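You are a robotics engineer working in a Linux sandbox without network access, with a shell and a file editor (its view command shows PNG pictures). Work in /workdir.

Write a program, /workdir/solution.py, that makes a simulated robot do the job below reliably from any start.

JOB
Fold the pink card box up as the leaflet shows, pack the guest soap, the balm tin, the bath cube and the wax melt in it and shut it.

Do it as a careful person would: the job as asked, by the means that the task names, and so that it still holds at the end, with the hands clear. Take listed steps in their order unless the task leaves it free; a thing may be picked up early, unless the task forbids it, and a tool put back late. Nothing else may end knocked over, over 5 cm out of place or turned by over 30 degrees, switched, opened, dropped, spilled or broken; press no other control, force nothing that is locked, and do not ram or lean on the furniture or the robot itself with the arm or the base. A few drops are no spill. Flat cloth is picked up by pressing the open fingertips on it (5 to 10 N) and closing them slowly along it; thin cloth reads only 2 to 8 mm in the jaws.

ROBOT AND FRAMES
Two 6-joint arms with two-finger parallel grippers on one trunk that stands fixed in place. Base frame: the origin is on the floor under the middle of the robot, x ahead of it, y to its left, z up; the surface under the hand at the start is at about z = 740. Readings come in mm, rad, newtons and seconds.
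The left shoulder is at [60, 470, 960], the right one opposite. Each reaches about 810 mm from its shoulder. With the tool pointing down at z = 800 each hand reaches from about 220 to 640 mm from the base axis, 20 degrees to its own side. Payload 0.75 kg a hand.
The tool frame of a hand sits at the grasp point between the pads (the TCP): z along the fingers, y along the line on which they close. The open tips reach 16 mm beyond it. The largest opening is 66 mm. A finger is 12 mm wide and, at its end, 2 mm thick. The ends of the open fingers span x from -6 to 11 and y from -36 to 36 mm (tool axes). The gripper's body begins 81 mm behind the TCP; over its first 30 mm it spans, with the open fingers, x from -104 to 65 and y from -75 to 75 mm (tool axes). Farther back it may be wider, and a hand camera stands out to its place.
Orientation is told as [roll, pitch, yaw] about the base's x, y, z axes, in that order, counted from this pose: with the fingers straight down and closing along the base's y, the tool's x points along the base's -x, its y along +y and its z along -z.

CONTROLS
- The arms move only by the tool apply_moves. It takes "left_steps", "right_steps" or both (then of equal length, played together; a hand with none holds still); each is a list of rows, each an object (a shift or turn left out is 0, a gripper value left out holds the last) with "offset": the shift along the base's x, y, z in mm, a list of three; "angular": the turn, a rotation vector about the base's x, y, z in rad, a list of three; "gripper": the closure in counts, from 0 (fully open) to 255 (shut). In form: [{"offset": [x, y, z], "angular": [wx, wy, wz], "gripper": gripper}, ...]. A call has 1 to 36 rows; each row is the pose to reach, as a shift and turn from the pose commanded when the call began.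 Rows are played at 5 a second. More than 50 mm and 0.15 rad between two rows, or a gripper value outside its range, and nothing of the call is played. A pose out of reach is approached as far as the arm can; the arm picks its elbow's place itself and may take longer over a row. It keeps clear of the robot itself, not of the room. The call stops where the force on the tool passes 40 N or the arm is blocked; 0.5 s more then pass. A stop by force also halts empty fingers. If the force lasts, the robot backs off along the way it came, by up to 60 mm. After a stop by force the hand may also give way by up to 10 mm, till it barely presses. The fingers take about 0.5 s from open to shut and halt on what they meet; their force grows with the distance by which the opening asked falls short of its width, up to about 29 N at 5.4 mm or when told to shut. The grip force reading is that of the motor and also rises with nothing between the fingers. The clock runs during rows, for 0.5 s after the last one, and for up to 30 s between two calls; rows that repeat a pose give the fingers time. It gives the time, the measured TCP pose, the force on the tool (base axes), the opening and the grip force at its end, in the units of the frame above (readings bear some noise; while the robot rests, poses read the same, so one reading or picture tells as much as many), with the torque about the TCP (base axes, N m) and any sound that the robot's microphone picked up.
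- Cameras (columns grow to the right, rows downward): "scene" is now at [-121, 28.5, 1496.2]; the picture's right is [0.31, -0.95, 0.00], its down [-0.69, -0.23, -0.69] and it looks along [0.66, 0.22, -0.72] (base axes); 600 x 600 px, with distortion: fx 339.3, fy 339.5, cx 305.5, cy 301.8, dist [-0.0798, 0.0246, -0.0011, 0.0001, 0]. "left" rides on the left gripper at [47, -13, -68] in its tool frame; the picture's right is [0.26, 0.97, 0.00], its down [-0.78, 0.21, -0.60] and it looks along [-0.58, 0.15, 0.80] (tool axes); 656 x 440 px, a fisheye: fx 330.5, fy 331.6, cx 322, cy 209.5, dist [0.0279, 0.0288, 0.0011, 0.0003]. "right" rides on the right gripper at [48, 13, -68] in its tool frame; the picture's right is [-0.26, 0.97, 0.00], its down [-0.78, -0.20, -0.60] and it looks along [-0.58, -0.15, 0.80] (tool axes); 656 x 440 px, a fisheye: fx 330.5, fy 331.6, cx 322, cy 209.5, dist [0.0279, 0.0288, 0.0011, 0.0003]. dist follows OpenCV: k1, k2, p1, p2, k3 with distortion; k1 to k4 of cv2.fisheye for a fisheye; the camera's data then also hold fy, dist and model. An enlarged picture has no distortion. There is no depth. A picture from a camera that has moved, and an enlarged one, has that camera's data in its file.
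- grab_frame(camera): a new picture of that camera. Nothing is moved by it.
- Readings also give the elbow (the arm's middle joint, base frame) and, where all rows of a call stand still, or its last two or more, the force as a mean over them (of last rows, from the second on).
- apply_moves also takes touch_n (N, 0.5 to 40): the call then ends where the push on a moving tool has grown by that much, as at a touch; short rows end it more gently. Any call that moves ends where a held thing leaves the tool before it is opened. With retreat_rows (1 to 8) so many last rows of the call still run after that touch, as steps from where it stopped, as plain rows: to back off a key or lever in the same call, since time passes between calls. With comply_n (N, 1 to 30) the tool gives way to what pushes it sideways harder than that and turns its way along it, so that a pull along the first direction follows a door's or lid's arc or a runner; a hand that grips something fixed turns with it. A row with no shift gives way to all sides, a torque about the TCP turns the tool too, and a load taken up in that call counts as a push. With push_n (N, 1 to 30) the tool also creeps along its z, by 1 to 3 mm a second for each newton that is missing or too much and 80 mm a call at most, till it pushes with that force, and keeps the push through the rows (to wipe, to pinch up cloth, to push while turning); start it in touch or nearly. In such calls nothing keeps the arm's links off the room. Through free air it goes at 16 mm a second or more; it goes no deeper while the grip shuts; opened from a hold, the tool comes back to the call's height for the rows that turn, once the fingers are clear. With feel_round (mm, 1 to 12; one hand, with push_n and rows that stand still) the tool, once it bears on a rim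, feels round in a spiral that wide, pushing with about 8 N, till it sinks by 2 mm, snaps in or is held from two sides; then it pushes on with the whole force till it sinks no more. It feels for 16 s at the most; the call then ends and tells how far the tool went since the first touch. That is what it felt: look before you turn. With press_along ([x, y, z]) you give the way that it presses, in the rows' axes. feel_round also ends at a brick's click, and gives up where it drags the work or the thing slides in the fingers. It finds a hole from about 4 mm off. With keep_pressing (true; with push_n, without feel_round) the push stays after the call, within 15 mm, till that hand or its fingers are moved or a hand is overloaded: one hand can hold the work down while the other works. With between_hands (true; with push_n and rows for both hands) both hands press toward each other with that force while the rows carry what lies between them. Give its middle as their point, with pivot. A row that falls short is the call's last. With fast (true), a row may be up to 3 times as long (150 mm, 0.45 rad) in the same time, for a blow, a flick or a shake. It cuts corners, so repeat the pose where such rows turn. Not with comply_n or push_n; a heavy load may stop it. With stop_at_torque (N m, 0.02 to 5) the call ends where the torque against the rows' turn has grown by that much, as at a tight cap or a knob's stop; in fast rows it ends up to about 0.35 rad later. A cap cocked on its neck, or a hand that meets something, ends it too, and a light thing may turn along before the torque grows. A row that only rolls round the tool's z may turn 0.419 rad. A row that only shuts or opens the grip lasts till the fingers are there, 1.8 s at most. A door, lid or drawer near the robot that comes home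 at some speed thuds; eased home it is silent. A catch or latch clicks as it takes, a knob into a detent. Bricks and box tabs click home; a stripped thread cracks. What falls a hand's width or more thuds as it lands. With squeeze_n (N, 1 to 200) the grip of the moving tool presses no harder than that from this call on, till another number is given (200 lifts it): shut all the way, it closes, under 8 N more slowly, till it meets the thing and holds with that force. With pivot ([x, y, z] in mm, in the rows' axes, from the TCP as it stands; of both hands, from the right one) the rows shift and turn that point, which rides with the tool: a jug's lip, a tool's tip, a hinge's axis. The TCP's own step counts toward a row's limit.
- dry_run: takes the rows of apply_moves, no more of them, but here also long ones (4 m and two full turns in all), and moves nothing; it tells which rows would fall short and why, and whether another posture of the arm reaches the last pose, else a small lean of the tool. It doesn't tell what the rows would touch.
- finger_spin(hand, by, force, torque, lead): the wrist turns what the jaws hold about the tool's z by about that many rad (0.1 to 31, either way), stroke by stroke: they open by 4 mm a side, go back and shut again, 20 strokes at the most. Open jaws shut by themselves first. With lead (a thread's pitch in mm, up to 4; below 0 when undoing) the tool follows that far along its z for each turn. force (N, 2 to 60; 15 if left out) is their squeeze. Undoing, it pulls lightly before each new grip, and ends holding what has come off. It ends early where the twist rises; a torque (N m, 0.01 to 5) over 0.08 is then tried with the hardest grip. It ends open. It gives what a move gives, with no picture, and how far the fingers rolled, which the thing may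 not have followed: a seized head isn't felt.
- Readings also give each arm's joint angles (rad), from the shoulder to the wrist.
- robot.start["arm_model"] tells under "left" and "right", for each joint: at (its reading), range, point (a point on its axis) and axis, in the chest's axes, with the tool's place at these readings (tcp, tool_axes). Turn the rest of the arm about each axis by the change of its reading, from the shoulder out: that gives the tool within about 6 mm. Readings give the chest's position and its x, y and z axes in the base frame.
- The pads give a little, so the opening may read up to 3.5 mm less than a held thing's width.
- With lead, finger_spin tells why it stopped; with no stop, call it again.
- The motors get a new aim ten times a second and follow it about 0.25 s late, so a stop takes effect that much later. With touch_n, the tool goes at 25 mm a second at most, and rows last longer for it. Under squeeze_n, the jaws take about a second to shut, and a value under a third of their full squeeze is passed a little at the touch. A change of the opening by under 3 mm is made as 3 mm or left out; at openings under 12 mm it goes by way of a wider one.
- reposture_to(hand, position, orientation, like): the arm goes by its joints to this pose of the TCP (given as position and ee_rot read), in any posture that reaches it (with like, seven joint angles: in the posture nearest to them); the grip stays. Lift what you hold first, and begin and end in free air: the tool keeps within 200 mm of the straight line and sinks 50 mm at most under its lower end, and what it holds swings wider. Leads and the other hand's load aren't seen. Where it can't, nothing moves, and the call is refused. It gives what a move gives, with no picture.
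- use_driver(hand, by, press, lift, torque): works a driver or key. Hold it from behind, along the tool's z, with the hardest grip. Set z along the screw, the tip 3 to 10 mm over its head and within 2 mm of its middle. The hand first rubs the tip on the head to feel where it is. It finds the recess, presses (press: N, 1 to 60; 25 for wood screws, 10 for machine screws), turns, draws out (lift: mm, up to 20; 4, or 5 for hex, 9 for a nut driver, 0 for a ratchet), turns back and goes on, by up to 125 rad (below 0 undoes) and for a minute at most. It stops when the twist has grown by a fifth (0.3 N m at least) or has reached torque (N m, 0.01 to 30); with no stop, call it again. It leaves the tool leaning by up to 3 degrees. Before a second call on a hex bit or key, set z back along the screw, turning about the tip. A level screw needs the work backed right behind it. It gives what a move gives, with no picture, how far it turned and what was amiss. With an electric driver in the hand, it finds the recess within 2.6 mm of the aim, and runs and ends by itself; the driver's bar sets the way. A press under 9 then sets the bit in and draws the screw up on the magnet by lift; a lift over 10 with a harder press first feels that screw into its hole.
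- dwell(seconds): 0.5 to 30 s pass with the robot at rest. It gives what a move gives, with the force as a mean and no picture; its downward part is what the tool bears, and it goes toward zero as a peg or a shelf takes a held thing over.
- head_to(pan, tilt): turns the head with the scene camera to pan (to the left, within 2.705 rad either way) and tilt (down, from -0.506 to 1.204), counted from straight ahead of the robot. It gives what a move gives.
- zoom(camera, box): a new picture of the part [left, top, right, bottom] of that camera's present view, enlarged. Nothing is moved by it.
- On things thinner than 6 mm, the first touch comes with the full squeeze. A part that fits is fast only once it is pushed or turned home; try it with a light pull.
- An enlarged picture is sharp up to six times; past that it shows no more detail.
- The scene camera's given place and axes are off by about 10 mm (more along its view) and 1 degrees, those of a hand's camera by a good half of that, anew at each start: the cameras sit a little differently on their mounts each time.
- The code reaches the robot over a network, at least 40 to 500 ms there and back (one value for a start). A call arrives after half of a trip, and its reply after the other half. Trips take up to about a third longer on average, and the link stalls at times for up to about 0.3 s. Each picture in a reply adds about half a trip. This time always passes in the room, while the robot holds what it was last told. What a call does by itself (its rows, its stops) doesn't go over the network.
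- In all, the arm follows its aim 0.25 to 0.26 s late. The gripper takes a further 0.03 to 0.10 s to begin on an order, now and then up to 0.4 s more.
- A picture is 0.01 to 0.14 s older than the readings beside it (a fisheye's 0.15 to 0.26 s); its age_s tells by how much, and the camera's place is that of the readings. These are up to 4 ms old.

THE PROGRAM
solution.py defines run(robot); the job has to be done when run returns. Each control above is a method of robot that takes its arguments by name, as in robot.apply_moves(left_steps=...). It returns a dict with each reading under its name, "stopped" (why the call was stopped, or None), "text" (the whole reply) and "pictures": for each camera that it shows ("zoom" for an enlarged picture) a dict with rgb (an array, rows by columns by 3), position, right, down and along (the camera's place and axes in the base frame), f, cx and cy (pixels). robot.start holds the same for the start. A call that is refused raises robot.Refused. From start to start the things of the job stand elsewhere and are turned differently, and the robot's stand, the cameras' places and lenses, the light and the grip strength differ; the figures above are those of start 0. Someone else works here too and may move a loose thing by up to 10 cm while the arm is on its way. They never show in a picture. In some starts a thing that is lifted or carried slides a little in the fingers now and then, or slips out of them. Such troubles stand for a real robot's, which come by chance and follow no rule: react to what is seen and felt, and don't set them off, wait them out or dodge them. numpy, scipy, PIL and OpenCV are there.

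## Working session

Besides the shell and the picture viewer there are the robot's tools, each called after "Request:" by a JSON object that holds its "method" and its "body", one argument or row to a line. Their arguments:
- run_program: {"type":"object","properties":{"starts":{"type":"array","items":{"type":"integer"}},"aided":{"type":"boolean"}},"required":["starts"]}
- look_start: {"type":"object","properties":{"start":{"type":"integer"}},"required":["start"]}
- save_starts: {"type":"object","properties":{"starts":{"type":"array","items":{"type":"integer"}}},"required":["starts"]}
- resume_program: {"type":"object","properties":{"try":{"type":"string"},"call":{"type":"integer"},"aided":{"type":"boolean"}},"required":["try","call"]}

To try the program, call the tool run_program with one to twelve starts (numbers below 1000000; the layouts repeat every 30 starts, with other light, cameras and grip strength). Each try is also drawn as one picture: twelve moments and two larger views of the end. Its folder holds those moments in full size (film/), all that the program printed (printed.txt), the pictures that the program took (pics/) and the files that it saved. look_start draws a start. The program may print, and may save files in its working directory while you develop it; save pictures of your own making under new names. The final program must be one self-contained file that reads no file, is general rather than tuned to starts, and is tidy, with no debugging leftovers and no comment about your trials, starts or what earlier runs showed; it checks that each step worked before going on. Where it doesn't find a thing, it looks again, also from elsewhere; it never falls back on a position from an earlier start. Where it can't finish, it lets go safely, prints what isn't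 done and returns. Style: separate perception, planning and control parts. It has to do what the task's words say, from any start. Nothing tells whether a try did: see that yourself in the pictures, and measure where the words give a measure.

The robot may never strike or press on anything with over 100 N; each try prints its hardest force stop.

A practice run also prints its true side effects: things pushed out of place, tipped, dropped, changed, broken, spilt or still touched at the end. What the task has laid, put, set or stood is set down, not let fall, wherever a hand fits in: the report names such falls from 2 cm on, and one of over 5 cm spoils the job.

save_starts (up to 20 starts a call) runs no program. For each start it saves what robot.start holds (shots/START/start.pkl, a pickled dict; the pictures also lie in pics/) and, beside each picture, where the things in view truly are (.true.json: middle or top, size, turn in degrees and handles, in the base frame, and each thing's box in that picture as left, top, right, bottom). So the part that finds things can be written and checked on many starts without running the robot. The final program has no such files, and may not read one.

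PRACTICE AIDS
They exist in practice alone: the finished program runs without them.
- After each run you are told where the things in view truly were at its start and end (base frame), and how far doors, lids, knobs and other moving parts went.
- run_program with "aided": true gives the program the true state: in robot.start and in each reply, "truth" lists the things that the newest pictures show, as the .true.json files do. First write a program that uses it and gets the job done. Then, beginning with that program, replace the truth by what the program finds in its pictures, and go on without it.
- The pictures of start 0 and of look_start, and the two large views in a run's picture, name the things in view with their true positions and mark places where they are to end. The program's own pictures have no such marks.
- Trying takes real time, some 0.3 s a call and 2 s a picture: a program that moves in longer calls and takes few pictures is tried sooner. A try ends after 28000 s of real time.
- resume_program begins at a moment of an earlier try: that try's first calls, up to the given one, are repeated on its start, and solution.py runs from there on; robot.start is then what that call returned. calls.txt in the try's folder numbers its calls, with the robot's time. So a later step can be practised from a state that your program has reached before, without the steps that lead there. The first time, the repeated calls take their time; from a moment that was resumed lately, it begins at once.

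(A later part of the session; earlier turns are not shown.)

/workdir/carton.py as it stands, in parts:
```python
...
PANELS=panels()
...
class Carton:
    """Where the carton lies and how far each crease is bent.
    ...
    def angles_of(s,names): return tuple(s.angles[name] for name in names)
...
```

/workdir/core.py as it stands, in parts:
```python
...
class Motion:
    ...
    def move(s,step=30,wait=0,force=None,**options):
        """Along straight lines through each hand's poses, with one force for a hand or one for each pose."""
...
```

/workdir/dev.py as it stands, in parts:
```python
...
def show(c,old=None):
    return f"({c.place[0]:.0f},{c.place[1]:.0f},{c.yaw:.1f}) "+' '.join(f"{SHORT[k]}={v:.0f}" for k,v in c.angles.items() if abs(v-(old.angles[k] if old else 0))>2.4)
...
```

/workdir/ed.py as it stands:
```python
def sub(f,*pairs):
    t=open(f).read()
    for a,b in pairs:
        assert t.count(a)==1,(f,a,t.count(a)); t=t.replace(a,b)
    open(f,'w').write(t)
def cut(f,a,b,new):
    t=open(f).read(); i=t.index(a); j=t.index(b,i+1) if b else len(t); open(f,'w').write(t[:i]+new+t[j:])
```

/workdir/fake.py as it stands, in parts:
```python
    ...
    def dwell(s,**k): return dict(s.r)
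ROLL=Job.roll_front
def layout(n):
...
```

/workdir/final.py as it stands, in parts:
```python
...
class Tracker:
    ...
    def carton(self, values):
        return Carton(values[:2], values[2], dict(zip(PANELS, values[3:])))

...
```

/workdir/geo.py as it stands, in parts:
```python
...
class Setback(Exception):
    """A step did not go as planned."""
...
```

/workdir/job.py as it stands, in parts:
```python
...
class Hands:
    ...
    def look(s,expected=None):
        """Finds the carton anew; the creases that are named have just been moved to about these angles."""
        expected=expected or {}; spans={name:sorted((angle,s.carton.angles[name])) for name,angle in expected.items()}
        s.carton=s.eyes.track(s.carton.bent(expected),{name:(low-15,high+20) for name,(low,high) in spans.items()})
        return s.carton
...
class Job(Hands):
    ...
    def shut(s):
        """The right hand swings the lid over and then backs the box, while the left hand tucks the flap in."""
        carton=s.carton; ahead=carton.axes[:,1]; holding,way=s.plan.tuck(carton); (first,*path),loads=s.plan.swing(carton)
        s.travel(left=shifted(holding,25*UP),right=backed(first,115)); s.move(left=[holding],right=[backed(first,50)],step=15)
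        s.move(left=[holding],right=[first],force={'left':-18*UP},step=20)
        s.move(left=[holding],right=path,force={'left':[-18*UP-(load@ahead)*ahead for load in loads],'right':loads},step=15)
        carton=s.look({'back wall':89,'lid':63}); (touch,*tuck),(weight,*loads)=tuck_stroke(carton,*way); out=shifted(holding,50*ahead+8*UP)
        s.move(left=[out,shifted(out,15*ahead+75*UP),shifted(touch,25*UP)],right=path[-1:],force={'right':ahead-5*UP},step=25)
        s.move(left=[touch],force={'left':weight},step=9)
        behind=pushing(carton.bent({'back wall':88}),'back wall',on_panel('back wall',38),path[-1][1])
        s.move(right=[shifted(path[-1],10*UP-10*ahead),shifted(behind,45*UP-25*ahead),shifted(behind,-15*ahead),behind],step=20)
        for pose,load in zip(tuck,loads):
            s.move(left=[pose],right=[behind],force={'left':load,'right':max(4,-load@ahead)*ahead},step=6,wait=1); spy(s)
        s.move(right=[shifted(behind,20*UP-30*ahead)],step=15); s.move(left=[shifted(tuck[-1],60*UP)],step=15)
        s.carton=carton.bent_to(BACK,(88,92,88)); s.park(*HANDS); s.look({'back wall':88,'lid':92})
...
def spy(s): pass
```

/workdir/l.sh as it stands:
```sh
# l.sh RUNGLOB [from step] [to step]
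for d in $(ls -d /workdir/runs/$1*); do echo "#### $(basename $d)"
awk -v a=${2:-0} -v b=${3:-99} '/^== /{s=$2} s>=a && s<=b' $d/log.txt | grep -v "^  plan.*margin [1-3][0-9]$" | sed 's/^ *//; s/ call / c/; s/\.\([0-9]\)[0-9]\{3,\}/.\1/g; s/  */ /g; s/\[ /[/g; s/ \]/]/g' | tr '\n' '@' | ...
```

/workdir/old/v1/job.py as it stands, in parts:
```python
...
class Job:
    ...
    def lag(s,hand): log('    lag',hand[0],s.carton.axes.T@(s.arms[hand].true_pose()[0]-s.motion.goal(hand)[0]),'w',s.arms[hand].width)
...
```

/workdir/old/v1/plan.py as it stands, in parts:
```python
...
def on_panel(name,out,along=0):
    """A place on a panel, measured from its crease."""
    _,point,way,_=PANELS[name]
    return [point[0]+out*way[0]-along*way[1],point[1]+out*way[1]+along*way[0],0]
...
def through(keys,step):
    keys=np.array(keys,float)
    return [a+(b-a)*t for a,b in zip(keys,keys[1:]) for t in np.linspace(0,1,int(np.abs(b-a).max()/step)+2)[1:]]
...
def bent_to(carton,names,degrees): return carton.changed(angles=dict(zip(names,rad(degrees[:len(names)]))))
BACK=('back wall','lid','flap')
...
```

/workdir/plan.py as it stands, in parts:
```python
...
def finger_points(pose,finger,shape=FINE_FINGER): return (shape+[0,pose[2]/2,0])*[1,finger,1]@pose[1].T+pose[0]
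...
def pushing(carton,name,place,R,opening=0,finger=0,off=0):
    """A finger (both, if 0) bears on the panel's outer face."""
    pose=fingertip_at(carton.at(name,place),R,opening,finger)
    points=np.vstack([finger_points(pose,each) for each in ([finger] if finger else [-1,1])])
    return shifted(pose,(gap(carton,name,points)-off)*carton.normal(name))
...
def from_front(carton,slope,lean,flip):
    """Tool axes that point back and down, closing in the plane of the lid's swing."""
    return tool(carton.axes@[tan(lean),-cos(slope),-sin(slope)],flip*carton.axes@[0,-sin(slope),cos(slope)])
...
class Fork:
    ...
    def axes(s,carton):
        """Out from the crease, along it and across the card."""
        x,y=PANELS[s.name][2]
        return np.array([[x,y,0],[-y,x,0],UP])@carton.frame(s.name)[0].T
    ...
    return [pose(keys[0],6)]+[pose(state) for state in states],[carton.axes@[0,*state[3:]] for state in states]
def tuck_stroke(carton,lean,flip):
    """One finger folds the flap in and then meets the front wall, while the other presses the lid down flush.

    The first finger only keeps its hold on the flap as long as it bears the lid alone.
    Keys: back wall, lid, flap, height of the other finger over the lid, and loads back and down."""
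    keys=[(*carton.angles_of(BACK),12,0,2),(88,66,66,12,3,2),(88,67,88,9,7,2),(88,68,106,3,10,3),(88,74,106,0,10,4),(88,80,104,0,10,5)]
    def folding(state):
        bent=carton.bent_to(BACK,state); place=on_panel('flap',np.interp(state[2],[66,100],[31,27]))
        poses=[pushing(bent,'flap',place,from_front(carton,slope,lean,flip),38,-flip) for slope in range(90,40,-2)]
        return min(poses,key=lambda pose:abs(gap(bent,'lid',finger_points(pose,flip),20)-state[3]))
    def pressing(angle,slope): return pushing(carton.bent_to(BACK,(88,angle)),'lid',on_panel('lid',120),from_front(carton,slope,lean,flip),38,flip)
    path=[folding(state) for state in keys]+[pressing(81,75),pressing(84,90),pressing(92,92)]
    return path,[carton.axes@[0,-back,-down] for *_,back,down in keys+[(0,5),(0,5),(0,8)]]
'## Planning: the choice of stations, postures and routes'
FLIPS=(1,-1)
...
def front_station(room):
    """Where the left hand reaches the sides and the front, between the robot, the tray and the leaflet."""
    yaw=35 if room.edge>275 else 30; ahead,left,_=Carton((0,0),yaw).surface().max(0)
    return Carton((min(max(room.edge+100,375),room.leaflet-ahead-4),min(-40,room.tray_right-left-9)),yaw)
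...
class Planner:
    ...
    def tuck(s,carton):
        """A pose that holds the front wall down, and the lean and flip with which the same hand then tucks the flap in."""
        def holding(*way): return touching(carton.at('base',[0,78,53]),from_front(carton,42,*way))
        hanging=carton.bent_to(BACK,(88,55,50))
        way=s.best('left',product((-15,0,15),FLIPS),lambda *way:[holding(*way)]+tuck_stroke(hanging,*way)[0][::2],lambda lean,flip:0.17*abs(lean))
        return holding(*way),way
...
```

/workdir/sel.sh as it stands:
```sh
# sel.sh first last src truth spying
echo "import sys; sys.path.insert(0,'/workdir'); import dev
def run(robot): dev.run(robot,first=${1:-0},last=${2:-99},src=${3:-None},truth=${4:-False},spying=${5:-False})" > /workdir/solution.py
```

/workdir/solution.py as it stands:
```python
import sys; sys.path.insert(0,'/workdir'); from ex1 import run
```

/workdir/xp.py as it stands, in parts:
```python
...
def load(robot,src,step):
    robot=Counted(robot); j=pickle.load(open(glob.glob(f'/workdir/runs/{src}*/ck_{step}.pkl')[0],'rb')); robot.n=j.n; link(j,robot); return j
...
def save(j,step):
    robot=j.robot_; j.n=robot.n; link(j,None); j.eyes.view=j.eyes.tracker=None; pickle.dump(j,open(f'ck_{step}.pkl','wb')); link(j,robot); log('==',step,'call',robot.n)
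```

```bash
cd /workdir && python3 - <<'E'
from ed import *
cut('plan.py','def tuck_stroke(','\'## Planning: the choice of stations','''def tuck_stroke(carton,lean,flip):
    """One finger folds the flap in and then meets the front wall, while the other presses the lid down flush.

    The first finger only keeps its hold on the flap if the wrist is steady and the other finger stays off the lid.
    Keys: back wall, lid, flap or slope of the hand, and loads back and down."""
    folds=[(*carton.angles_of(BACK),0,2),(88,66,66,3,2),(88,66,88,6,2),(88,66,106,8,2),(88,74,106,7,3),(88,80,104,7,4)]
    folds=folds[:1]+through(folds,6); presses=through([(88,80,52,4,4),(88,81,75,0,5),(88,84,90,0,5),(88,92,92,0,8)],4)
    def folding(state): return pushing(carton.bent_to(BACK,state),'flap',on_panel('flap',np.interp(state[2],[66,100],[32,30])),from_front(carton,52,lean,flip),38,-flip)
    def pressing(state): return pushing(carton.bent_to(BACK[:2],state),'lid',on_panel('lid',120),from_front(carton,state[2],lean,flip),38,flip)
    return [*map(folding,folds),*map(pressing,presses)],[carton.axes@[0,-back,-down] for *_,back,down in folds+presses]
''')
sub('job.py',("        carton=s.carton; ahead=carton.axes[:,1]; holding,way=s.plan.tuck(carton)","        s.eyes.fixed|=set(PANELS)-set(BACK)\n        carton=s.carton; ahead=carton.axes[:,1]; holding,way=s.plan.tuck(carton)"),
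("s.look({'back wall':89,'lid':63});","s.look({'back wall':89,'lid':63,'flap':44});"),
("""        for pose,load in zip(tuck,loads):
            s.move(left=[pose],right=[behind],force={'left':load,'right':max(4,-load@ahead)*ahead},step=6,wait=1); spy(s)
""","""        folded=np.argmin(loads@ahead)+1; backing=np.outer(np.maximum(4,-(loads@ahead)),ahead)
        s.move(left=tuck[:folded],right=[behind],force={'left':loads[:folded],'right':backing[:folded]},step=2,wait=2); spy(s)
        if s.arms['left'].lag()>10: raise Setback('the finger slipped off the flap')
        s.move(left=tuck[folded:],right=[behind],force={'left':loads[folded:],'right':backing[folded:]},step=4,wait=2); spy(s)
"""))
E
python3 - <<'E'
import sys; sys.path.insert(0,'/workdir')
from plan import *
np.set_printoptions(precision=1,suppress=True)
c=Carton((0,0),0).bent_to(BACK,(89,66,44))
path,loads=tuck_stroke(c,0,-1)
for p,l in zip(path,loads):
    o=finger_points(p,1)[4*2]; i=finger_points(p,-1)[8]
    print(np.degrees(np.arctan2(-p[1][2,2],-p[1][1,2])).round(),(o-c.centre)[1:],(i-c.centre)[1:],l[1:],end=' | ')
E
bash sel.sh 21 22 "'101_start54'" False True; LAST=99 python3 fake.py 3
```

```text
52.0 [ 87.3 107.3] [ 57.3 130.7] [ 0. -2.] | 52.0 [ 85.8 105. ] [ 55.9 128.4] [-0.8 -2. ] | 52.0 [ 84.  102.7] [ 54.1 126.1] [-1.5 -2. ] | 52.0 [ 82.  100.6] [ 52. 124.] [-2.2 -2. ] | 52.0 [79.7 98.7] [ 49.8 122.1] [-3. -2.] | 52.0 [77.5 96.6] [ 47.6 120. ] [-3.8 -2. ] | 52.0 [75.1 94.7] [ 45.2 118.1] [-4.5 -2. ] | 52.0 [72.6 93.1] [ 42.7 116.5] [-5.2 -2. ] | 52.0 [70.  91.7] [ 40.  115.1] [-6. -2.] | 52.0 [67.7 90.8] [ 37.8 114.2] [-6.5 -2. ] | 52.0 [65.5 90.1] [ 35.5 113.5] [-7. -2.] | 52.0 [63.2 89.5] [ 33.2 112.9] [-7.5 -2. ] | 52.0 [60.9 88.9] [ 31.  112.3] [-8. -2.] | 52.0 [63.2 78.7] [ 33.3 102.1] [-7.5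 -2.5] | 52.0 [64.8 68.4] [34.8 91.8] [-7. -3.] | 52.0 [66.  60.7] [36.1 84.1] [-7.  -3.5] | 52.0 [66.8 52.9] [36.9 76.3] [-7. -4.] | 56.0 [65.3 55.7] [33.9 77. ] [-3.3 -4.2] | 60.0 [66.8 57.5] [34.  76.7] [-2.7 -4.3] | 64.0 [68.  59.4] [34.  76.4] [-2.  -4.5] | 67.0 [69.2 61.4] [34.1 76. ] [-1.3 -4.7] | 71.0 [70.1 63.4] [34.2 75.7] [-0.7 -4.8] | 75.0 [70.9 65.5] [34.2 75.3] [ 0. -5.] | 79.0 [71.8 66.4] [34.6 73.8] [ 0. -5.] | 82.0 [72.5 67.3] [34.8 72.3] [ 0. -5.] | 86.0 [73.  68.2] [35.1 70.7] [ 0. -5.] | 90.0 [73.4 69.2] [35.4 69.2] [ 0. -5.] | 91.0 [74.1 64.1] [36.1 63.6] [ 0. -6.] | 91.0 [74.5 58.9] [36.5 58.1] [ 0. -7.] | 92.0 [74.7 53.9] [36.7 52.5] [ 0. -8.] | 3 T 546.2 cpu 13 21:finger slipped off the flap | 21:UNFINISHED folding the back wall and lid
```

```bash
cd /workdir && sed -i 's/^ROLL=Job.roll_front/ROLL=Job.roll_front; Arm.lag=lambda s:0/' fake.py && python3 fake.py 3 && cat solution.py
```

```text
3 T 586.4 cpu 10 
import sys; sys.path.insert(0,'/workdir'); import dev
def run(robot): dev.run(robot,first=21,last=22,src='101_start54',truth=False,spying=True)
```

Request:
{"method": "resume_program", "body": {
  "try": "101_start54",
  "call": 284,
  "aided": true
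}}

```text
start 54: the program ran to its end; ended at 784 s after 16 calls; force stops 0; side effects: none; picture: runs/106_start54/film.png
truly, at the start (base frame, mm): pink card box middle [457.0, -28.0, 741.0], turned -171.0 degrees; guest soap middle [376.0, 271.0, 757.0], turned -84.0 degrees; pink card box inside top [458.0, -30.0, 743.0], turned -171.0 degrees; balm tin middle [445.0, 251.0, 755.0], turned -88.0 degrees; bath cube middle [510.0, 283.0, 758.0], turned -95.0 degrees; wax melt middle [578.0, 265.0, 755.0], turned -82.0 degrees; pink card box right side middle [337.0, -47.0, 741.0], turned to 0.0 degrees (shut 90.0, open 0.0); treat tray middle [477.0, 258.0, 745.0], turned -88.0 degrees; pink card box right back ear middle [353.0, -152.0, 741.0], turned to 0.0 degrees (shut 90.0, open 0.0); pink card box right front ear middle [321.0, 60.0, 741.0], turned to -0.0 degrees (shut 90.0, open 0.0); pink card box back wall middle [474.0, -134.0, 741.0], turned to -0.0 degrees (shut 90.0, open 0.0); pink card box inner wall middle [433.0, 134.0, 741.0], turned to -0.0 degrees (shut 90.0, open 0.0); pink card box front wall middle [441.0, 78.0, 741.0], turned to -0.0 degrees (shut 90.0, open 0.0); pink card box right lid wing middle [379.0, -255.0, 741.0], turned to 0.0 degrees (shut 90.0, open 0.0); pink card box wall top middle [437.0, 106.0, 741.0], turned to -0.0 degrees (shut 90.0, open 0.0); pink card box lid middle [489.0, -235.0, 741.0], turned to 0.0 degrees (shut 90.0, open 0.0)
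truly, at the end (base frame, mm): pink card box middle [404.0, 3.0, 741.0], turned 157.0 degrees; guest soap middle [354.0, -13.0, 754.0], turned -113.0 degrees; pink card box inside top [404.0, 2.0, 743.0], turned 157.0 degrees; balm tin middle [429.0, -41.0, 752.0], turned -112.0 degrees; bath cube middle [452.0, 11.0, 755.0], turned -115.0 degrees; wax melt middle [378.0, 42.0, 752.0], turned -115.0 degrees; treat tray middle [477.0, 258.0, 745.0], turned -88.0 degrees; blue jeans middle [681.0, -565.0, 780.0], its own corners (two of the hem, then the upper outer ends) [[550.0, -588.0, 785.0], [656.0, -664.0, 769.0], [760.0, -664.0, 746.0], [707.0, -566.0, 750.0]], the middle of its top edge [765.0, -579.0, 745.0], 22% lying open; pink card box left back ear middle [437.0, -96.0, 767.0], turned to 89.4 degrees (shut 90.0, open 0.0); pink card box wall top middle [435.0, 76.0, 793.0], turned to 80.4 degrees (shut 90.0, open 0.0); purple t-shirt middle [675.0, 494.0, 780.0], its own corners (two of the hem, then the upper outer ends) [[671.0, 414.0, 746.0], [652.0, 489.0, 745.0], [773.0, 510.0, 745.0], [602.0, 433.0, 747.0]], the middle of its top edge [727.0, 584.0, 745.0], 17% lying open; orders basket middle [685.0, -565.0, 782.0], turned 0.0 degrees; pink card box back wall middle [372.0, -73.0, 767.0], turned to 87.5 degrees (shut 90.0, open 0.0); pink card box front wall middle [436.0, 79.0, 767.0], turned to 89.6 degrees (shut 90.0, open 0.0); pink card box inner wall middle [433.0, 72.0, 769.0], turned to 99.2 degrees (shut 90.0, open 0.0); returns basket middle [685.0, 485.0, 782.0], turned 0.0 degrees
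truly, parts that move: pink card box right side turns from 90 (shut) to 0 (open) degrees: 0 at the start, 0 to 88.7 on the way, 88.7 at the end; pink card box right back ear turns from 90 (shut) to 0 (open) degrees: 0 at the start, 0 to 89.7 on the way, 89.7 at the end; pink card box right front ear turns from 90 (shut) to 0 (open) degrees: -0 at the start, -0 to 90.1 on the way, 89.6 at the end; pink card box back wall turns from 90 (shut) to 0 (open) degrees: -0 at the start, -0 to 88.1 on the way, 87.5 at the end; pink card box inner wall turns from 90 (shut) to 0 (open) degrees: -0 at the start, -0 to 99.4 on the way, 99.2 at the end; pink card box front wall turns from 90 (shut) to 0 (open) degrees: -0 at the start, -0 to 89.9 on the way, 89.6 at the end; pink card box right lid wing turns from 90 (shut) to 0 (open) degrees: 0 at the start, 0 to 88.9 on the way, 88.9 at the end; pink card box wall top turns from 90 (shut) to 0 (open) degrees: -0 at the start, -0 to 80.4 on the way, 80.4 at the end
```

```bash
cd /workdir; cat runs/106*/log.txt | sed 's/array//g; s/fbe=90 nbe=90//' | cut -c1-160 | head -24; bash l.sh 101_start55 0 11; bash l.sh 101_start52 8 11
```

```text
== 21 call 284 t 0
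  plan left (0, -1) margin 30
  plan right (-15, 300) margin 30
    289 (407,0,-22.9) B=88 L=67  
      spy (408,1,-23.9) P=97  [([6., 4., 1.]), ([2., 2., 1.])] [-7.5 10.9  3.8] [-4.9 -7.2  1.2] lid flap=97 back wall=88 lid=65
      spy (408,3,-23.1) L=93 P=87 fbe=89 nbe=90 [([1., 2., 0.]), ([4., 3., 1.])] [-4.   5.2 10.6] [ 0.5 -0.6 -0.1] back wall=88 lid flap=87 lid=93
    300 (408,3,-23.1) B=81 L=98 P=88 ERR B-7  L~
== 22 call 300 t 782.9
#### 101_start55
== 0 c0 t 0 ; calibration [0.7 0.6 1.5 2. 1.1 1.8 1.4 1. 0.8 1.1 1.2 2.9] ; room edge 260.0 leaflet 625.0 tray [518.2 227.5 748.] 172.0 right 142 (466,-92,-7.6)  ; gauge d(-5.3,2.4,0.3) 
== 1 c33 t 91.7 ; 38 (394,-51,29.1)  ; 43 (374,-65,29.2) 
== 2 c43 t 116.7 ; 47 (374,-65,29.3)  ; 54 (374,-64,29.1) L=5  ; 61 (374,-65,29.0) L=31 
== 3 c61 t 150.1 ; 67 (375,-63,28.7) tilt=9 L=10  ; grip left 2.6 lag 6.4 ; 74 (375,-68,28.6) tilt=-0 L=20 fs=56  ; 76 (374,-71,28.5) tilt=20  ; grip right 4.8 lag 2.0 ; 85 (376,-77,29.7) tilt=1 fs=54 ns=57  ; 87 (377,-81,31.5) ns=49 
== 4 c87 t 217.7 ; 91 (377,-81,31.5)  ; plan left (10, 90, 120) margin 8 ; 99 (377,-81,31.4) ns=82 nfe=-38 nbe=-36 nfe~
== 5 c99 t 241.4 ; 107 (377,-81,31.5) fs=77 fbe=-1  ; 114 (377,-81,31.5) fs=86 ffe=-24 fbe=-25 
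== 6 c114 t 273.1 ; plan left (25, 10, 120, 1) margin 3 ; grip left 1.8 lag 1.6 ; 120 (377,-80,31.3) nfe=73 
== 7 c120 t 292.1 ; grip left 1.8 lag 1.8 ; 126 (377,-80,31.8) fs=82 ffe=77 
== 8 c126 t 311.5 ; 132 (374,-83,31.8) tilt=5 L=5  ; grip left 4.8 lag 1.5 ; 140 (379,-91,32.6) tilt=-0 F=12 T=15 I=15 L=16  ; !! SETBACK the left hand cannot reach ; 145 (377,-93,32.5) F=-0 T=-8 I=11  ; 150 (376,-69,31.5) ERR T-8 I+9  ; 154 (377,-69,31.5) L=1  ; !! SETBACK the blank did not rise ; 159 (380,-70,32.2) T=-13 L=7  ; 163 (380,-70,32.2) L=10  ; 170 (380,-70,32.2) L=32  ; 176 (380,-70,32.1) tilt=10 L=10  ; grip left 4.0 lag 1.7 ; 185 (382,-73,32.9) tilt=-0 F=12 T=17 I=17 L=20  ; 188 (382,-73,32.9) F=25 T=49 I=6 ERR T+11 
== 9 c188 t 458.8 ; 193 (382,-73,32.9) F=45 I=-1 nfe=76 ERR T+7 I-9 
== 10 c193 t 468.4 ; 202 (383,-74,32.8) F=90 T=62 I=33 fs=84 nfe=81 ERR T+14 I-18 ffe-20 nfe-16  ; width 9.6 ; width 10.2  ; text: heard: click, click ; 213 (382,-70,32.6) F=72 T=84 I=104 fs=90 ffe=90 ns=88 nfe=90 ERR F-17 
== 11 c213 t 496.4 ; grip left 8.4 lag 2.4 ; 220 (407,-7,-21.7) F=90 T=80 I=100 
#### 101_start52
== 8 c118 t 330.6 ; 124 (400,-41,37.3) tilt=5 L=5 ERR d(1.8,0.3,-0.1)  ; grip left 2.0 lag 3.7 ; 131 (410,-53,38.2) tilt=-0 F=11 T=18 I=18 L=15 ERR I-7  ; 134 (410,-53,38.3) F=23 T=48 I=7 fs=84 ns=82 
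== 9 c134 t 372.5 ; 139 (410,-52,38.3) F=45 T=52 I=0 ERR T+9 I-11 
== 10 c139 t 383.1 ; plan left (-20, 1) margin 7 ; 148 (411,-54,38.2) F=68 T=62 I=33 nfe=81 ERR F-23 I-7 ffe-18 nfe-17  ; width 9.2 ; text: heard: click, click ; width 10.2 heard: click, click ; text: stopped in row 2 (right hand): the force on the tool passed its limit at 40 N (the readings are from after the stop); the commanded pose is now the measured one ; !! SETBACK stopped in row 2 (right hand): the force on the tool passed its limit at 40 N (the readings are from after the stop); the commanded pose is now the measured one ; 162 (417,-61,38.3) T=71 I=41 fs=91 ffe=85 ns=89 nfe=84 
== 11 c162 t 423.7 ; grip left 8.2 lag 2.0 ; 167 (412,-0,-21.6) F=90 T=80 I=100 ffe=90 nfe=90 
```

```bash
cd /workdir && sed -i "s/lag()>10: raise Setback('the finger slipped off the flap')/lag()>12: raise Setback('the finger slipped off the flap')/" job.py && python3 - <<'E'
import sys,pickle; sys.path.insert(0,'/workdir')
from dev import *
L=pickle.load(open('/workdir/tmp/layouts2.pkl','rb'))
for n in range(30):
    b,r,t=L[n]; print(n,show(b),'edge',r.edge,'leaf',r.leaflet,'tray',r.tray[:2].round(),r.tray_yaw,'right %.0f'%r.tray_right,'S1',show(front_station(r)))
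E
ls shots/8 shots/8/pics; cat shots/8/pics/*scene.true.json | head -c 1500
```

```text
0 (493,-20,9.0)  edge 300.0 leaf 660.0 tray [488. 282.] 176.0 right 207 S1 (397,-40,35.0) 
1 (468,-6,-8.0)  edge 255.0 leaf 630.0 tray [424. 322.] 178.0 right 251 S1 (375,-40,30.0) 
2 (438,-58,-11.0)  edge 305.0 leaf 690.0 tray [543. 277.] 176.0 right 202 S1 (405,-40,35.0) 
3 (418,-46,-6.0)  edge 250.0 leaf 640.0 tray [439. 267.] 8.0 right 182 S1 (375,-40,30.0) 
4 (402,-102,3.0)  edge 255.0 leaf 630.0 tray [429. 228.] 176.0 right 152 S1 (375,-57,30.0) 
5 (441,-62,22.0)  edge 300.0 leaf 680.0 tray [484. 267.] 10.0 right 177 S1 (400,-40,35.0) 
6 (420,-54,-28.0)  edge 250.0 leaf 630.0 tray [444. 277.] 2.0 right 207 S1 (375,-40,30.0) 
7 (408,-66,0.0)  edge 255.0 leaf 650.0 tray [488. 233.] 176.0 right 157 S1 (375,-52,30.0) 
8 (289,-251,-55.0)  edge 230.0 leaf 385.0 tray [523.  35.] 56.0 right -126 S1 (135,-335,30.0) 
9 (462,-11,6.0)  edge 300.0 leaf 690.0 tray [479. 277.] 4.0 right 202 S1 (400,-40,35.0) 
10 (436,-37,-4.0)  edge 300.0 leaf 700.0 tray [493. 262.] 172.0 right 177 S1 (400,-40,35.0) 
11 (440,-47,-20.0)  edge 250.0 leaf 635.0 tray [439. 272.] 172.0 right 187 S1 (375,-40,30.0) 
12 (406,-98,-19.0)  edge 250.0 leaf 615.0 tray [439. 213.] 178.0 right 142 S1 (365,-67,30.0) 
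13 (438,-22,19.0)  edge 300.0 leaf 685.0 tray [498. 287.] 0.0 right 222 S1 (400,-40,35.0) 
14 (395,-88,19.0)  edge 250.0 leaf 620.0 tray [429. 228.] 176.0 right 152 S1 (370,-57,30.0) 
15 (459,-57,6.0)  edge 250.0 leaf 635.0 tray [449. 257.] 2.0 right 187 S1 (375,-40,30.0) 
16 (434,-85,-13.0)  edge 255.0 leaf 640.0 tray [434. 218.] 0.0 right 153 S1 (375,-56,30.0) 
17 (472,-157,3.0)  edge 255.0 leaf 615.0 tray [434. 233.] 4.0 right 157 S1 (365,-52,30.0) 
18 (485,-6,-11.0)  edge 300.0 leaf 675.0 tray [488. 267.] 170.0 right 177 S1 (400,-40,35.0) 
19 (472,-44,4.0)  edge 305.0 leaf 680.0 tray [498. 272.] 2.0 right 202 S1 (405,-40,35.0) 
20 (463,-26,-12.0)  edge 300.0 leaf 685.0 tray [473. 257.] 0.0 right 192 S1 (400,-40,35.0) 
21 (479,-20,7.0)  edge 305.0 leaf 710.0 tray [493. 262.] 178.0 right 192 S1 (405,-40,35.0) 
22 (472,-4,-1.0)  edge 300.0 leaf 670.0 tray [474. 263.] 178.0 right 192 S1 (400,-40,35.0) 
23 (446,29,2.0)  edge 255.0 leaf 635.0 tray [414. 322.] 172.0 right 237 S1 (375,-40,30.0) 
24 (457,-28,9.0)  edge 300.0 leaf 685.0 tray [478. 257.] 2.0 right 187 S1 (400,-40,35.0) 
25 (461,-90,-7.0)  edge 250.0 leaf 655.0 tray [508. 228.] 176.0 right 152 S1 (375,-57,30.0) 
26 (461,-64,3.0)  edge 300.0 leaf 705.0 tray [478. 257.] 178.0 right 187 S1 (400,-40,35.0) 
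27 (432,-16,9.0)  edge 300.0 leaf 680.0 tray [503. 262.] 2.0 right 192 S1 (400,-40,35.0) 
28 (463,-28,18.0)  edge 300.0 leaf 725.0 tray [469. 267.] 176.0 right 192 S1 (400,-40,35.0) 
29 (415,-64,-22.0)  edge 250.0 leaf 650.0 tray [444. 227.] 0.0 right 162 S1 (375,-47,30.0) 
shots/8:
pics
start.pkl

shots/8/pics:
000_left.json
000_left.png
000_left.true.json
000_right.json
000_right.png
000_right.true.json
000_scene.json
000_scene.png
000_scene.true.json
{"time_s": 0.0, "things": [{"name": "pink card box", "centre": [289.0, -251.0, 741.0], "size": [193.0, 163.0, 3.0], "yaw": 125.0, "tilt": 0, "foot_top_z": [740.0, 743.0], "box": [319, 298, 405, 358]}, {"name": "guest soap", "centre": [459.0, -39.0, 757.0], "size": [60.0, 40.0, 22.0], "yaw": -30.0, "tilt": 0, "foot_top_z": [746.0, 768.0], "box": [271, 286, 291, 307]}, {"name": "pink card box inside", "top": [288.0, -252.0, 743.0], "size": [166.0, 126.0], "yaw": 125.0}, {"name": "balm tin", "centre": [515.0, 5.0, 755.0], "size": [42.0, 42.0, 19.0], "yaw": -34.0, "tilt": 0, "foot_top_z": [746.0, 765.0], "box": [258, 278, 271, 292]}, {"name": "bath cube", "centre": [527.0, 77.0, 758.0], "size": [38.0, 38.0, 24.0], "yaw": -41.0, "tilt": 0, "foot_top_z": [746.0, 770.0], "box": [234, 279, 251, 293]}, {"name": "wax melt", "centre": [581.0, 122.0, 755.0], "size": [50.0, 36.0, 18.0], "yaw": -28.0, "tilt": 0, "foot_top_z": [746.0, 764.0], "box": [220, 269, 236, 284]}, {"name": "pink card box right front ear", "centre": [307.0, -90.0, 741.0], "handles": [[328.0, -80.0, 741.0]], "moves": "turns", "axis": [0.57, -0.82, 0.0], "pivot": [283.0, -106.0, 741.0], "now": -0.0, "shut_open": [90.0, 0.0], "box": [296, 326, 319, 349]}, {"name": "treat tray", "centre": [528.0, 35.0, 745.0], "size": [130.0, 300.0, 11.0], "yaw": -34.0, "tilt": 0, "foot_top_z":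 [740.0, 751.0], "box": [207, 260, 306, 317]}, {"name": "pink card box left side", "centre": [359.0, -351.0, 741.0], "moves": "turns", "axis": [-0
```

```bash
cd /workdir && python3 - <<'E'
from PIL import Image
W=Image.new('RGB',(1400,700))
import glob
for i,n in enumerate((8,9)): W.paste(Image.open(glob.glob(f'shots/{n}/pics/*scene.png')[0]).convert('RGB').resize((700,700)),(700*i,0))
W.save('tmp/a.png')
E
```

```text
(no output)
```

View /workdir/tmp/a.png

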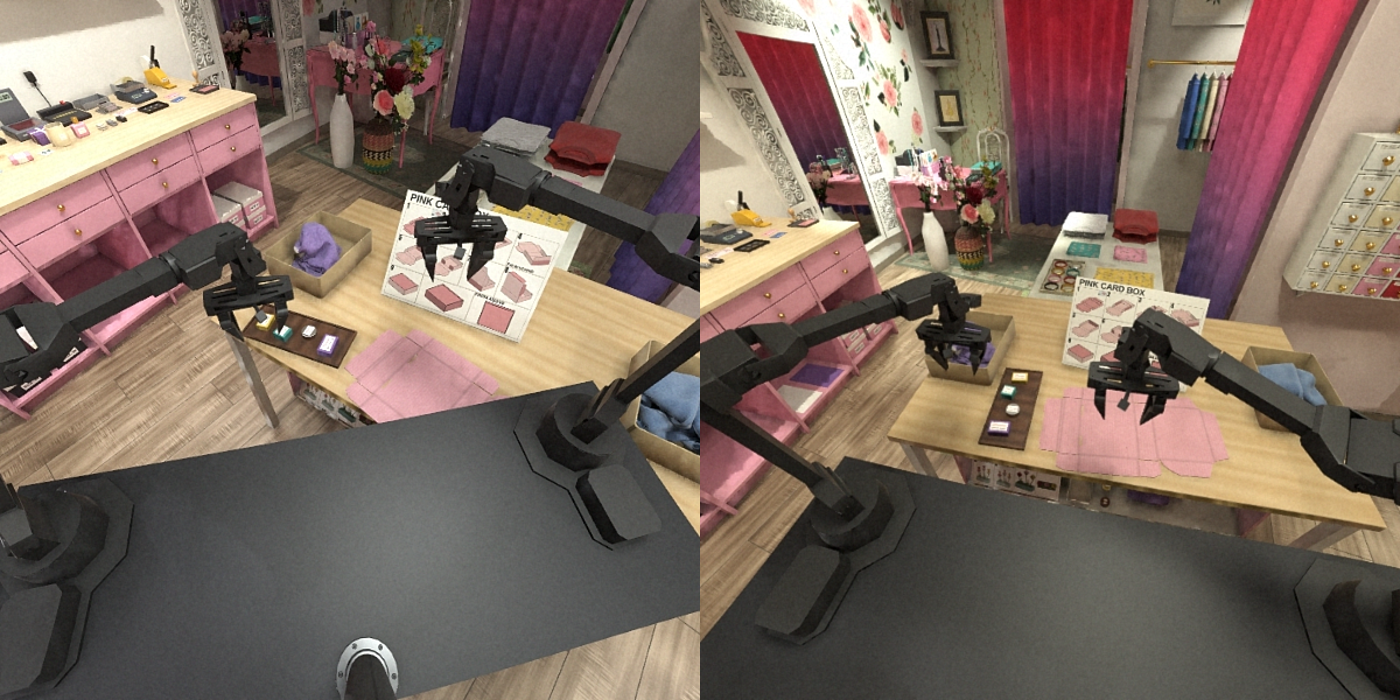

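```bash
cd /workdir && for f in geo carton core plan vision tracker job; do cp $f.py old/${f}_106.py; done; bash sel.sh 0 99 None False False && cat solution.py
```

```text
import sys; sys.path.insert(0,'/workdir'); import dev
def run(robot): dev.run(robot,first=0,last=99,src=None,truth=False,spying=False)
```

Request:
{"method": "run_program", "body": {
  "starts": [58,59,60,62,63,66,69,72,76,77,78,83],
  "aided": true
}}

```text
start 58: the program ran to its end; ended at 686 s after 295 calls; force stops 0; side effects: none; picture: runs/107_start58/film.png
truly, at the start (base frame, mm): pink card box middle [463.0, -28.0, 741.0], turned -162.0 degrees; guest soap middle [377.0, 290.0, 757.0], turned -90.0 degrees; pink card box inside top [464.0, -30.0, 743.0], turned -162.0 degrees; balm tin middle [443.0, 264.0, 755.0], turned -94.0 degrees; bath cube middle [511.0, 289.0, 758.0], turned -101.0 degrees; wax melt middle [578.0, 264.0, 755.0], turned -88.0 degrees; treat tray middle [476.0, 267.0, 745.0], turned -94.0 degrees; pink card box right front ear middle [314.0, 36.0, 741.0], turned to -0.0 degrees (shut 90.0, open 0.0); pink card box right side middle [347.0, -66.0, 741.0], turned to 0.0 degrees (shut 90.0, open 0.0); pink card box inner wall middle [412.0, 128.0, 741.0], turned to -0.0 degrees (shut 90.0, open 0.0); pink card box right back ear middle [380.0, -168.0, 741.0], turned to 0.0 degrees (shut 90.0, open 0.0); purple t-shirt middle [675.0, 494.0, 780.0], its own corners (two of the hem, then the upper outer ends) [[671.0, 414.0, 746.0], [652.0, 489.0, 745.0], [773.0, 510.0, 745.0], [602.0, 433.0, 747.0]], the middle of its top edge [727.0, 584.0, 745.0], 17% lying open; pink card box front wall middle [430.0, 74.0, 741.0], turned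 to -0.0 degrees (shut 90.0, open 0.0); pink card box wall top middle [421.0, 101.0, 741.0], turned to -0.0 degrees (shut 90.0, open 0.0); returns basket middle [685.0, 485.0, 782.0], turned 0.0 degrees; pink card box left front ear middle [546.0, 112.0, 741.0], turned to -0.0 degrees (shut 90.0, open 0.0)
truly, at the end (base frame, mm): pink card box middle [412.0, 2.0, 741.0], turned 157.0 degrees; wax melt middle [387.0, 45.0, 752.0], turned -117.0 degrees; treat tray middle [476.0, 267.0, 745.0], turned -94.0 degrees; purple t-shirt middle [675.0, 494.0, 780.0], its own corners (two of the hem, then the upper outer ends) [[671.0, 414.0, 746.0], [652.0, 489.0, 745.0], [773.0, 510.0, 745.0], [602.0, 433.0, 747.0]], the middle of its top edge [727.0, 584.0, 745.0], 17% lying open; blue jeans middle [681.0, -565.0, 780.0], its own corners (two of the hem, then the upper outer ends) [[550.0, -588.0, 785.0], [656.0, -664.0, 769.0], [760.0, -664.0, 746.0], [707.0, -566.0, 750.0]], the middle of its top edge [765.0, -579.0, 745.0], 22% lying open; pink card box wall top middle [443.0, 74.0, 793.0], turned to 83.0 degrees (shut 90.0, open 0.0); orders basket middle [685.0, -565.0, 782.0], turned 0.0 degrees; returns basket middle [685.0, 485.0, 782.0], turned 0.0 degrees; pink card box back wall middle [379.0, -74.0, 767.0], turned to 87.5 degrees (shut 90.0, open 0.0); pink card box front wall middle [444.0, 77.0, 767.0], turned to 89.5 degrees (shut 90.0, open 0.0); pink card box inner wall middle [441.0, 71.0, 768.0], turned to 96.1 degrees (shut 90.0, open 0.0); pink card box lid flap middle [440.0, 66.0, 770.0], turned to 86.8 degrees (shut 90.0, open 0.0); pink card box right side middle [323.0, 40.0, 767.0], turned to 89.3 degrees (shut 90.0, open 0.0); pink card box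 right lid wing middle [325.0, 35.0, 772.0], turned to 87.9 degrees (shut 90.0, open 0.0); pink card box right back ear middle [318.0, -43.0, 767.0], turned to 89.6 degrees (shut 90.0, open 0.0)
truly, parts that move: pink card box right front ear turns from 90 (shut) to 0 (open) degrees: -0 at the start, -74 to 147.5 on the way, 89.6 at the end; pink card box right side turns from 90 (shut) to 0 (open) degrees: 0 at the start, 0 to 160.2 on the way, 89.3 at the end; pink card box inner wall turns from 90 (shut) to 0 (open) degrees: -0 at the start, -0 to 109.1 on the way, 96.1 at the end; pink card box right back ear turns from 90 (shut) to 0 (open) degrees: 0 at the start, -73.9 to 162.1 on the way, 89.6 at the end; pink card box front wall turns from 90 (shut) to 0 (open) degrees: -0 at the start, -0 to 91.9 on the way, 89.5 at the end; pink card box wall top turns from 90 (shut) to 0 (open) degrees: -0 at the start, -0.1 to 97.4 on the way, 83 at the end; pink card box left front ear turns from 90 (shut) to 0 (open) degrees: -0 at the start, -70.9 to 149.9 on the way, 89.6 at the end; pink card box right lid wing turns from 90 (shut) to 0 (open) degrees: 0 at the start, 0 to 168.3 on the way, 87.9 at the end

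start 59: the program ran to its end; ended at 731 s after 299 calls; force stops 0; side effects: none; picture: runs/107_start59/film.png
truly, at the start (base frame, mm): pink card box middle [415.0, -64.0, 741.0], turned 158.0 degrees; guest soap middle [350.0, 246.0, 757.0], turned -86.0 degrees; pink card box inside top [415.0, -65.0, 743.0], turned 158.0 degrees; balm tin middle [418.0, 224.0, 755.0], turned -90.0 degrees; bath cube middle [484.0, 254.0, 758.0], turned -97.0 degrees; wax melt middle [552.0, 234.0, 755.0], turned -84.0 degrees; pink card box right side middle [302.0, -18.0, 741.0], turned to 0.0 degrees (shut 90.0, open 0.0); pink card box right back ear middle [262.0, -117.0, 741.0], turned to 0.0 degrees (shut 90.0, open 0.0); pink card box back wall middle [375.0, -163.0, 741.0], turned to -0.0 degrees (shut 90.0, open 0.0); pink card box right front ear middle [342.0, 82.0, 741.0], turned to -0.0 degrees (shut 90.0, open 0.0); pink card box front wall middle [455.0, 36.0, 741.0], turned to -0.0 degrees (shut 90.0, open 0.0); pink card box wall top middle [466.0, 63.0, 741.0], turned to -0.0 degrees (shut 90.0, open 0.0); pink card box left side middle [529.0, -109.0, 741.0], turned to 0.0 degrees (shut 90.0, open 0.0); pink card box inner wall middle [477.0, 89.0, 741.0], turned to -0.0 degrees (shut 90.0, open 0.0); pink card box right lid wing middle [232.0, -219.0, 741.0], turned to 0.0 degrees (shut 90.0, open 0.0); pink card box lid middle [337.0, -258.0, 741.0], turned to -0.0 degrees (shut 90.0, open 0.0)
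truly, at the end (base frame, mm): pink card box middle [412.0, 2.0, 741.0], turned 157.0 degrees; wax melt middle [388.0, 47.0, 752.0], turned -114.0 degrees; treat tray middle [448.0, 234.0, 745.0], turned -91.0 degrees; purple t-shirt middle [625.0, 444.0, 780.0], its own corners (two of the hem, then the upper outer ends) [[621.0, 364.0, 746.0], [602.0, 439.0, 745.0], [723.0, 460.0, 745.0], [552.0, 383.0, 747.0]], the middle of its top edge [677.0, 534.0, 745.0], 17% lying open; returns basket middle [635.0, 435.0, 782.0], turned 0.0 degrees; blue jeans middle [631.0, -615.0, 780.0], its own corners (two of the hem, then the upper outer ends) [[500.0, -638.0, 785.0], [606.0, -714.0, 769.0], [710.0, -714.0, 746.0], [657.0, -616.0, 750.0]], the middle of its top edge [715.0, -629.0, 745.0], 22% lying open; orders basket middle [635.0, -615.0, 782.0], turned 0.0 degrees; pink card box wall top middle [443.0, 74.0, 793.0], turned to 80.9 degrees (shut 90.0, open 0.0); pink card box back wall middle [379.0, -74.0, 767.0], turned to 87.5 degrees (shut 90.0, open 0.0); pink card box front wall middle [444.0, 77.0, 767.0], turned to 89.5 degrees (shut 90.0, open 0.0); pink card box inner wall middle [442.0, 71.0, 768.0], turned to 98.7 degrees (shut 90.0, open 0.0); pink card box lid flap middle [440.0, 67.0, 771.0], turned to 86.5 degrees (shut 90.0, open 0.0); pink card box right side middle [323.0, 41.0, 767.0], turned to 89.3 degrees (shut 90.0, open 0.0); pink card box right lid wing middle [325.0, 35.0, 773.0], turned to 87.9 degrees (shut 90.0, open 0.0); pink card box right back ear middle [318.0, -43.0, 767.0], turned to 89.7 degrees (shut 90.0, open 0.0)
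truly, parts that move: pink card box right side turns from 90 (shut) to 0 (open) degrees: 0 at the start, 0 to 161.2 on the way, 89.3 at the end; pink card box right back ear turns from 90 (shut) to 0 (open) degrees: 0 at the start, -78.6 to 162.7 on the way, 89.7 at the end; pink card box back wall turns from 90 (shut) to 0 (open) degrees: -0 at the start, -2.5 to 90.5 on the way, 87.5 at the end; pink card box right front ear turns from 90 (shut) to 0 (open) degrees: -0 at the start, -78.6 to 146.9 on the way, 89.6 at the end; pink card box front wall turns from 90 (shut) to 0 (open) degrees: -0 at the start, -0.1 to 91.9 on the way, 89.5 at the end; pink card box wall top turns from 90 (shut) to 0 (open) degrees: -0 at the start, -0.2 to 97.4 on the way, 80.9 at the end; pink card box left side turns from 90 (shut) to 0 (open) degrees: 0 at the start, 0 to 159.1 on the way, 88.9 at the end; pink card box inner wall turns from 90 (shut) to 0 (open) degrees: -0 at the start, -0 to 111.4 on the way, 98.7 at the end

start 60: the program ran to its end; ended at 729 s after 294 calls; force stops 0; side effects: none; picture: runs/107_start60/film.png
truly, at the start (base frame, mm): pink card box middle [493.0, -20.0, 741.0], turned -171.0 degrees; guest soap middle [393.0, 302.0, 757.0], turned -89.0 degrees; pink card box inside top [493.0, -22.0, 743.0], turned -171.0 degrees; balm tin middle [460.0, 276.0, 755.0], turned -93.0 degrees; bath cube middle [528.0, 303.0, 758.0], turned -100.0 degrees; wax melt middle [594.0, 279.0, 755.0], turned -87.0 degrees; pink card box right side middle [372.0, -40.0, 741.0], turned to 0.0 degrees (shut 90.0, open 0.0); treat tray middle [492.0, 281.0, 745.0], turned -93.0 degrees; pink card box right front ear middle [355.0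, 67.0, 741.0], turned to -0.0 degrees (shut 90.0, open 0.0); pink card box right back ear middle [390.0, -145.0, 741.0], turned to 0.0 degrees (shut 90.0, open 0.0); pink card box front wall middle [476.0, 86.0, 741.0], turned to -0.0 degrees (shut 90.0, open 0.0); pink card box back wall middle [510.0, -126.0, 741.0], turned to -0.0 degrees (shut 90.0, open 0.0); pink card box inner wall middle [467.0, 142.0, 741.0], turned to -0.0 degrees (shut 90.0, open 0.0); pink card box wall top middle [471.0, 114.0, 741.0], turned to -0.0 degrees (shut 90.0, open 0.0); pink card box right lid wing middle [417.0, -248.0, 741.0], turned to 0.0 degrees (shut 90.0, open 0.0); pink card box lid middle [527.0, -227.0, 741.0], turned to 0.0 degrees (shut 90.0, open 0.0)
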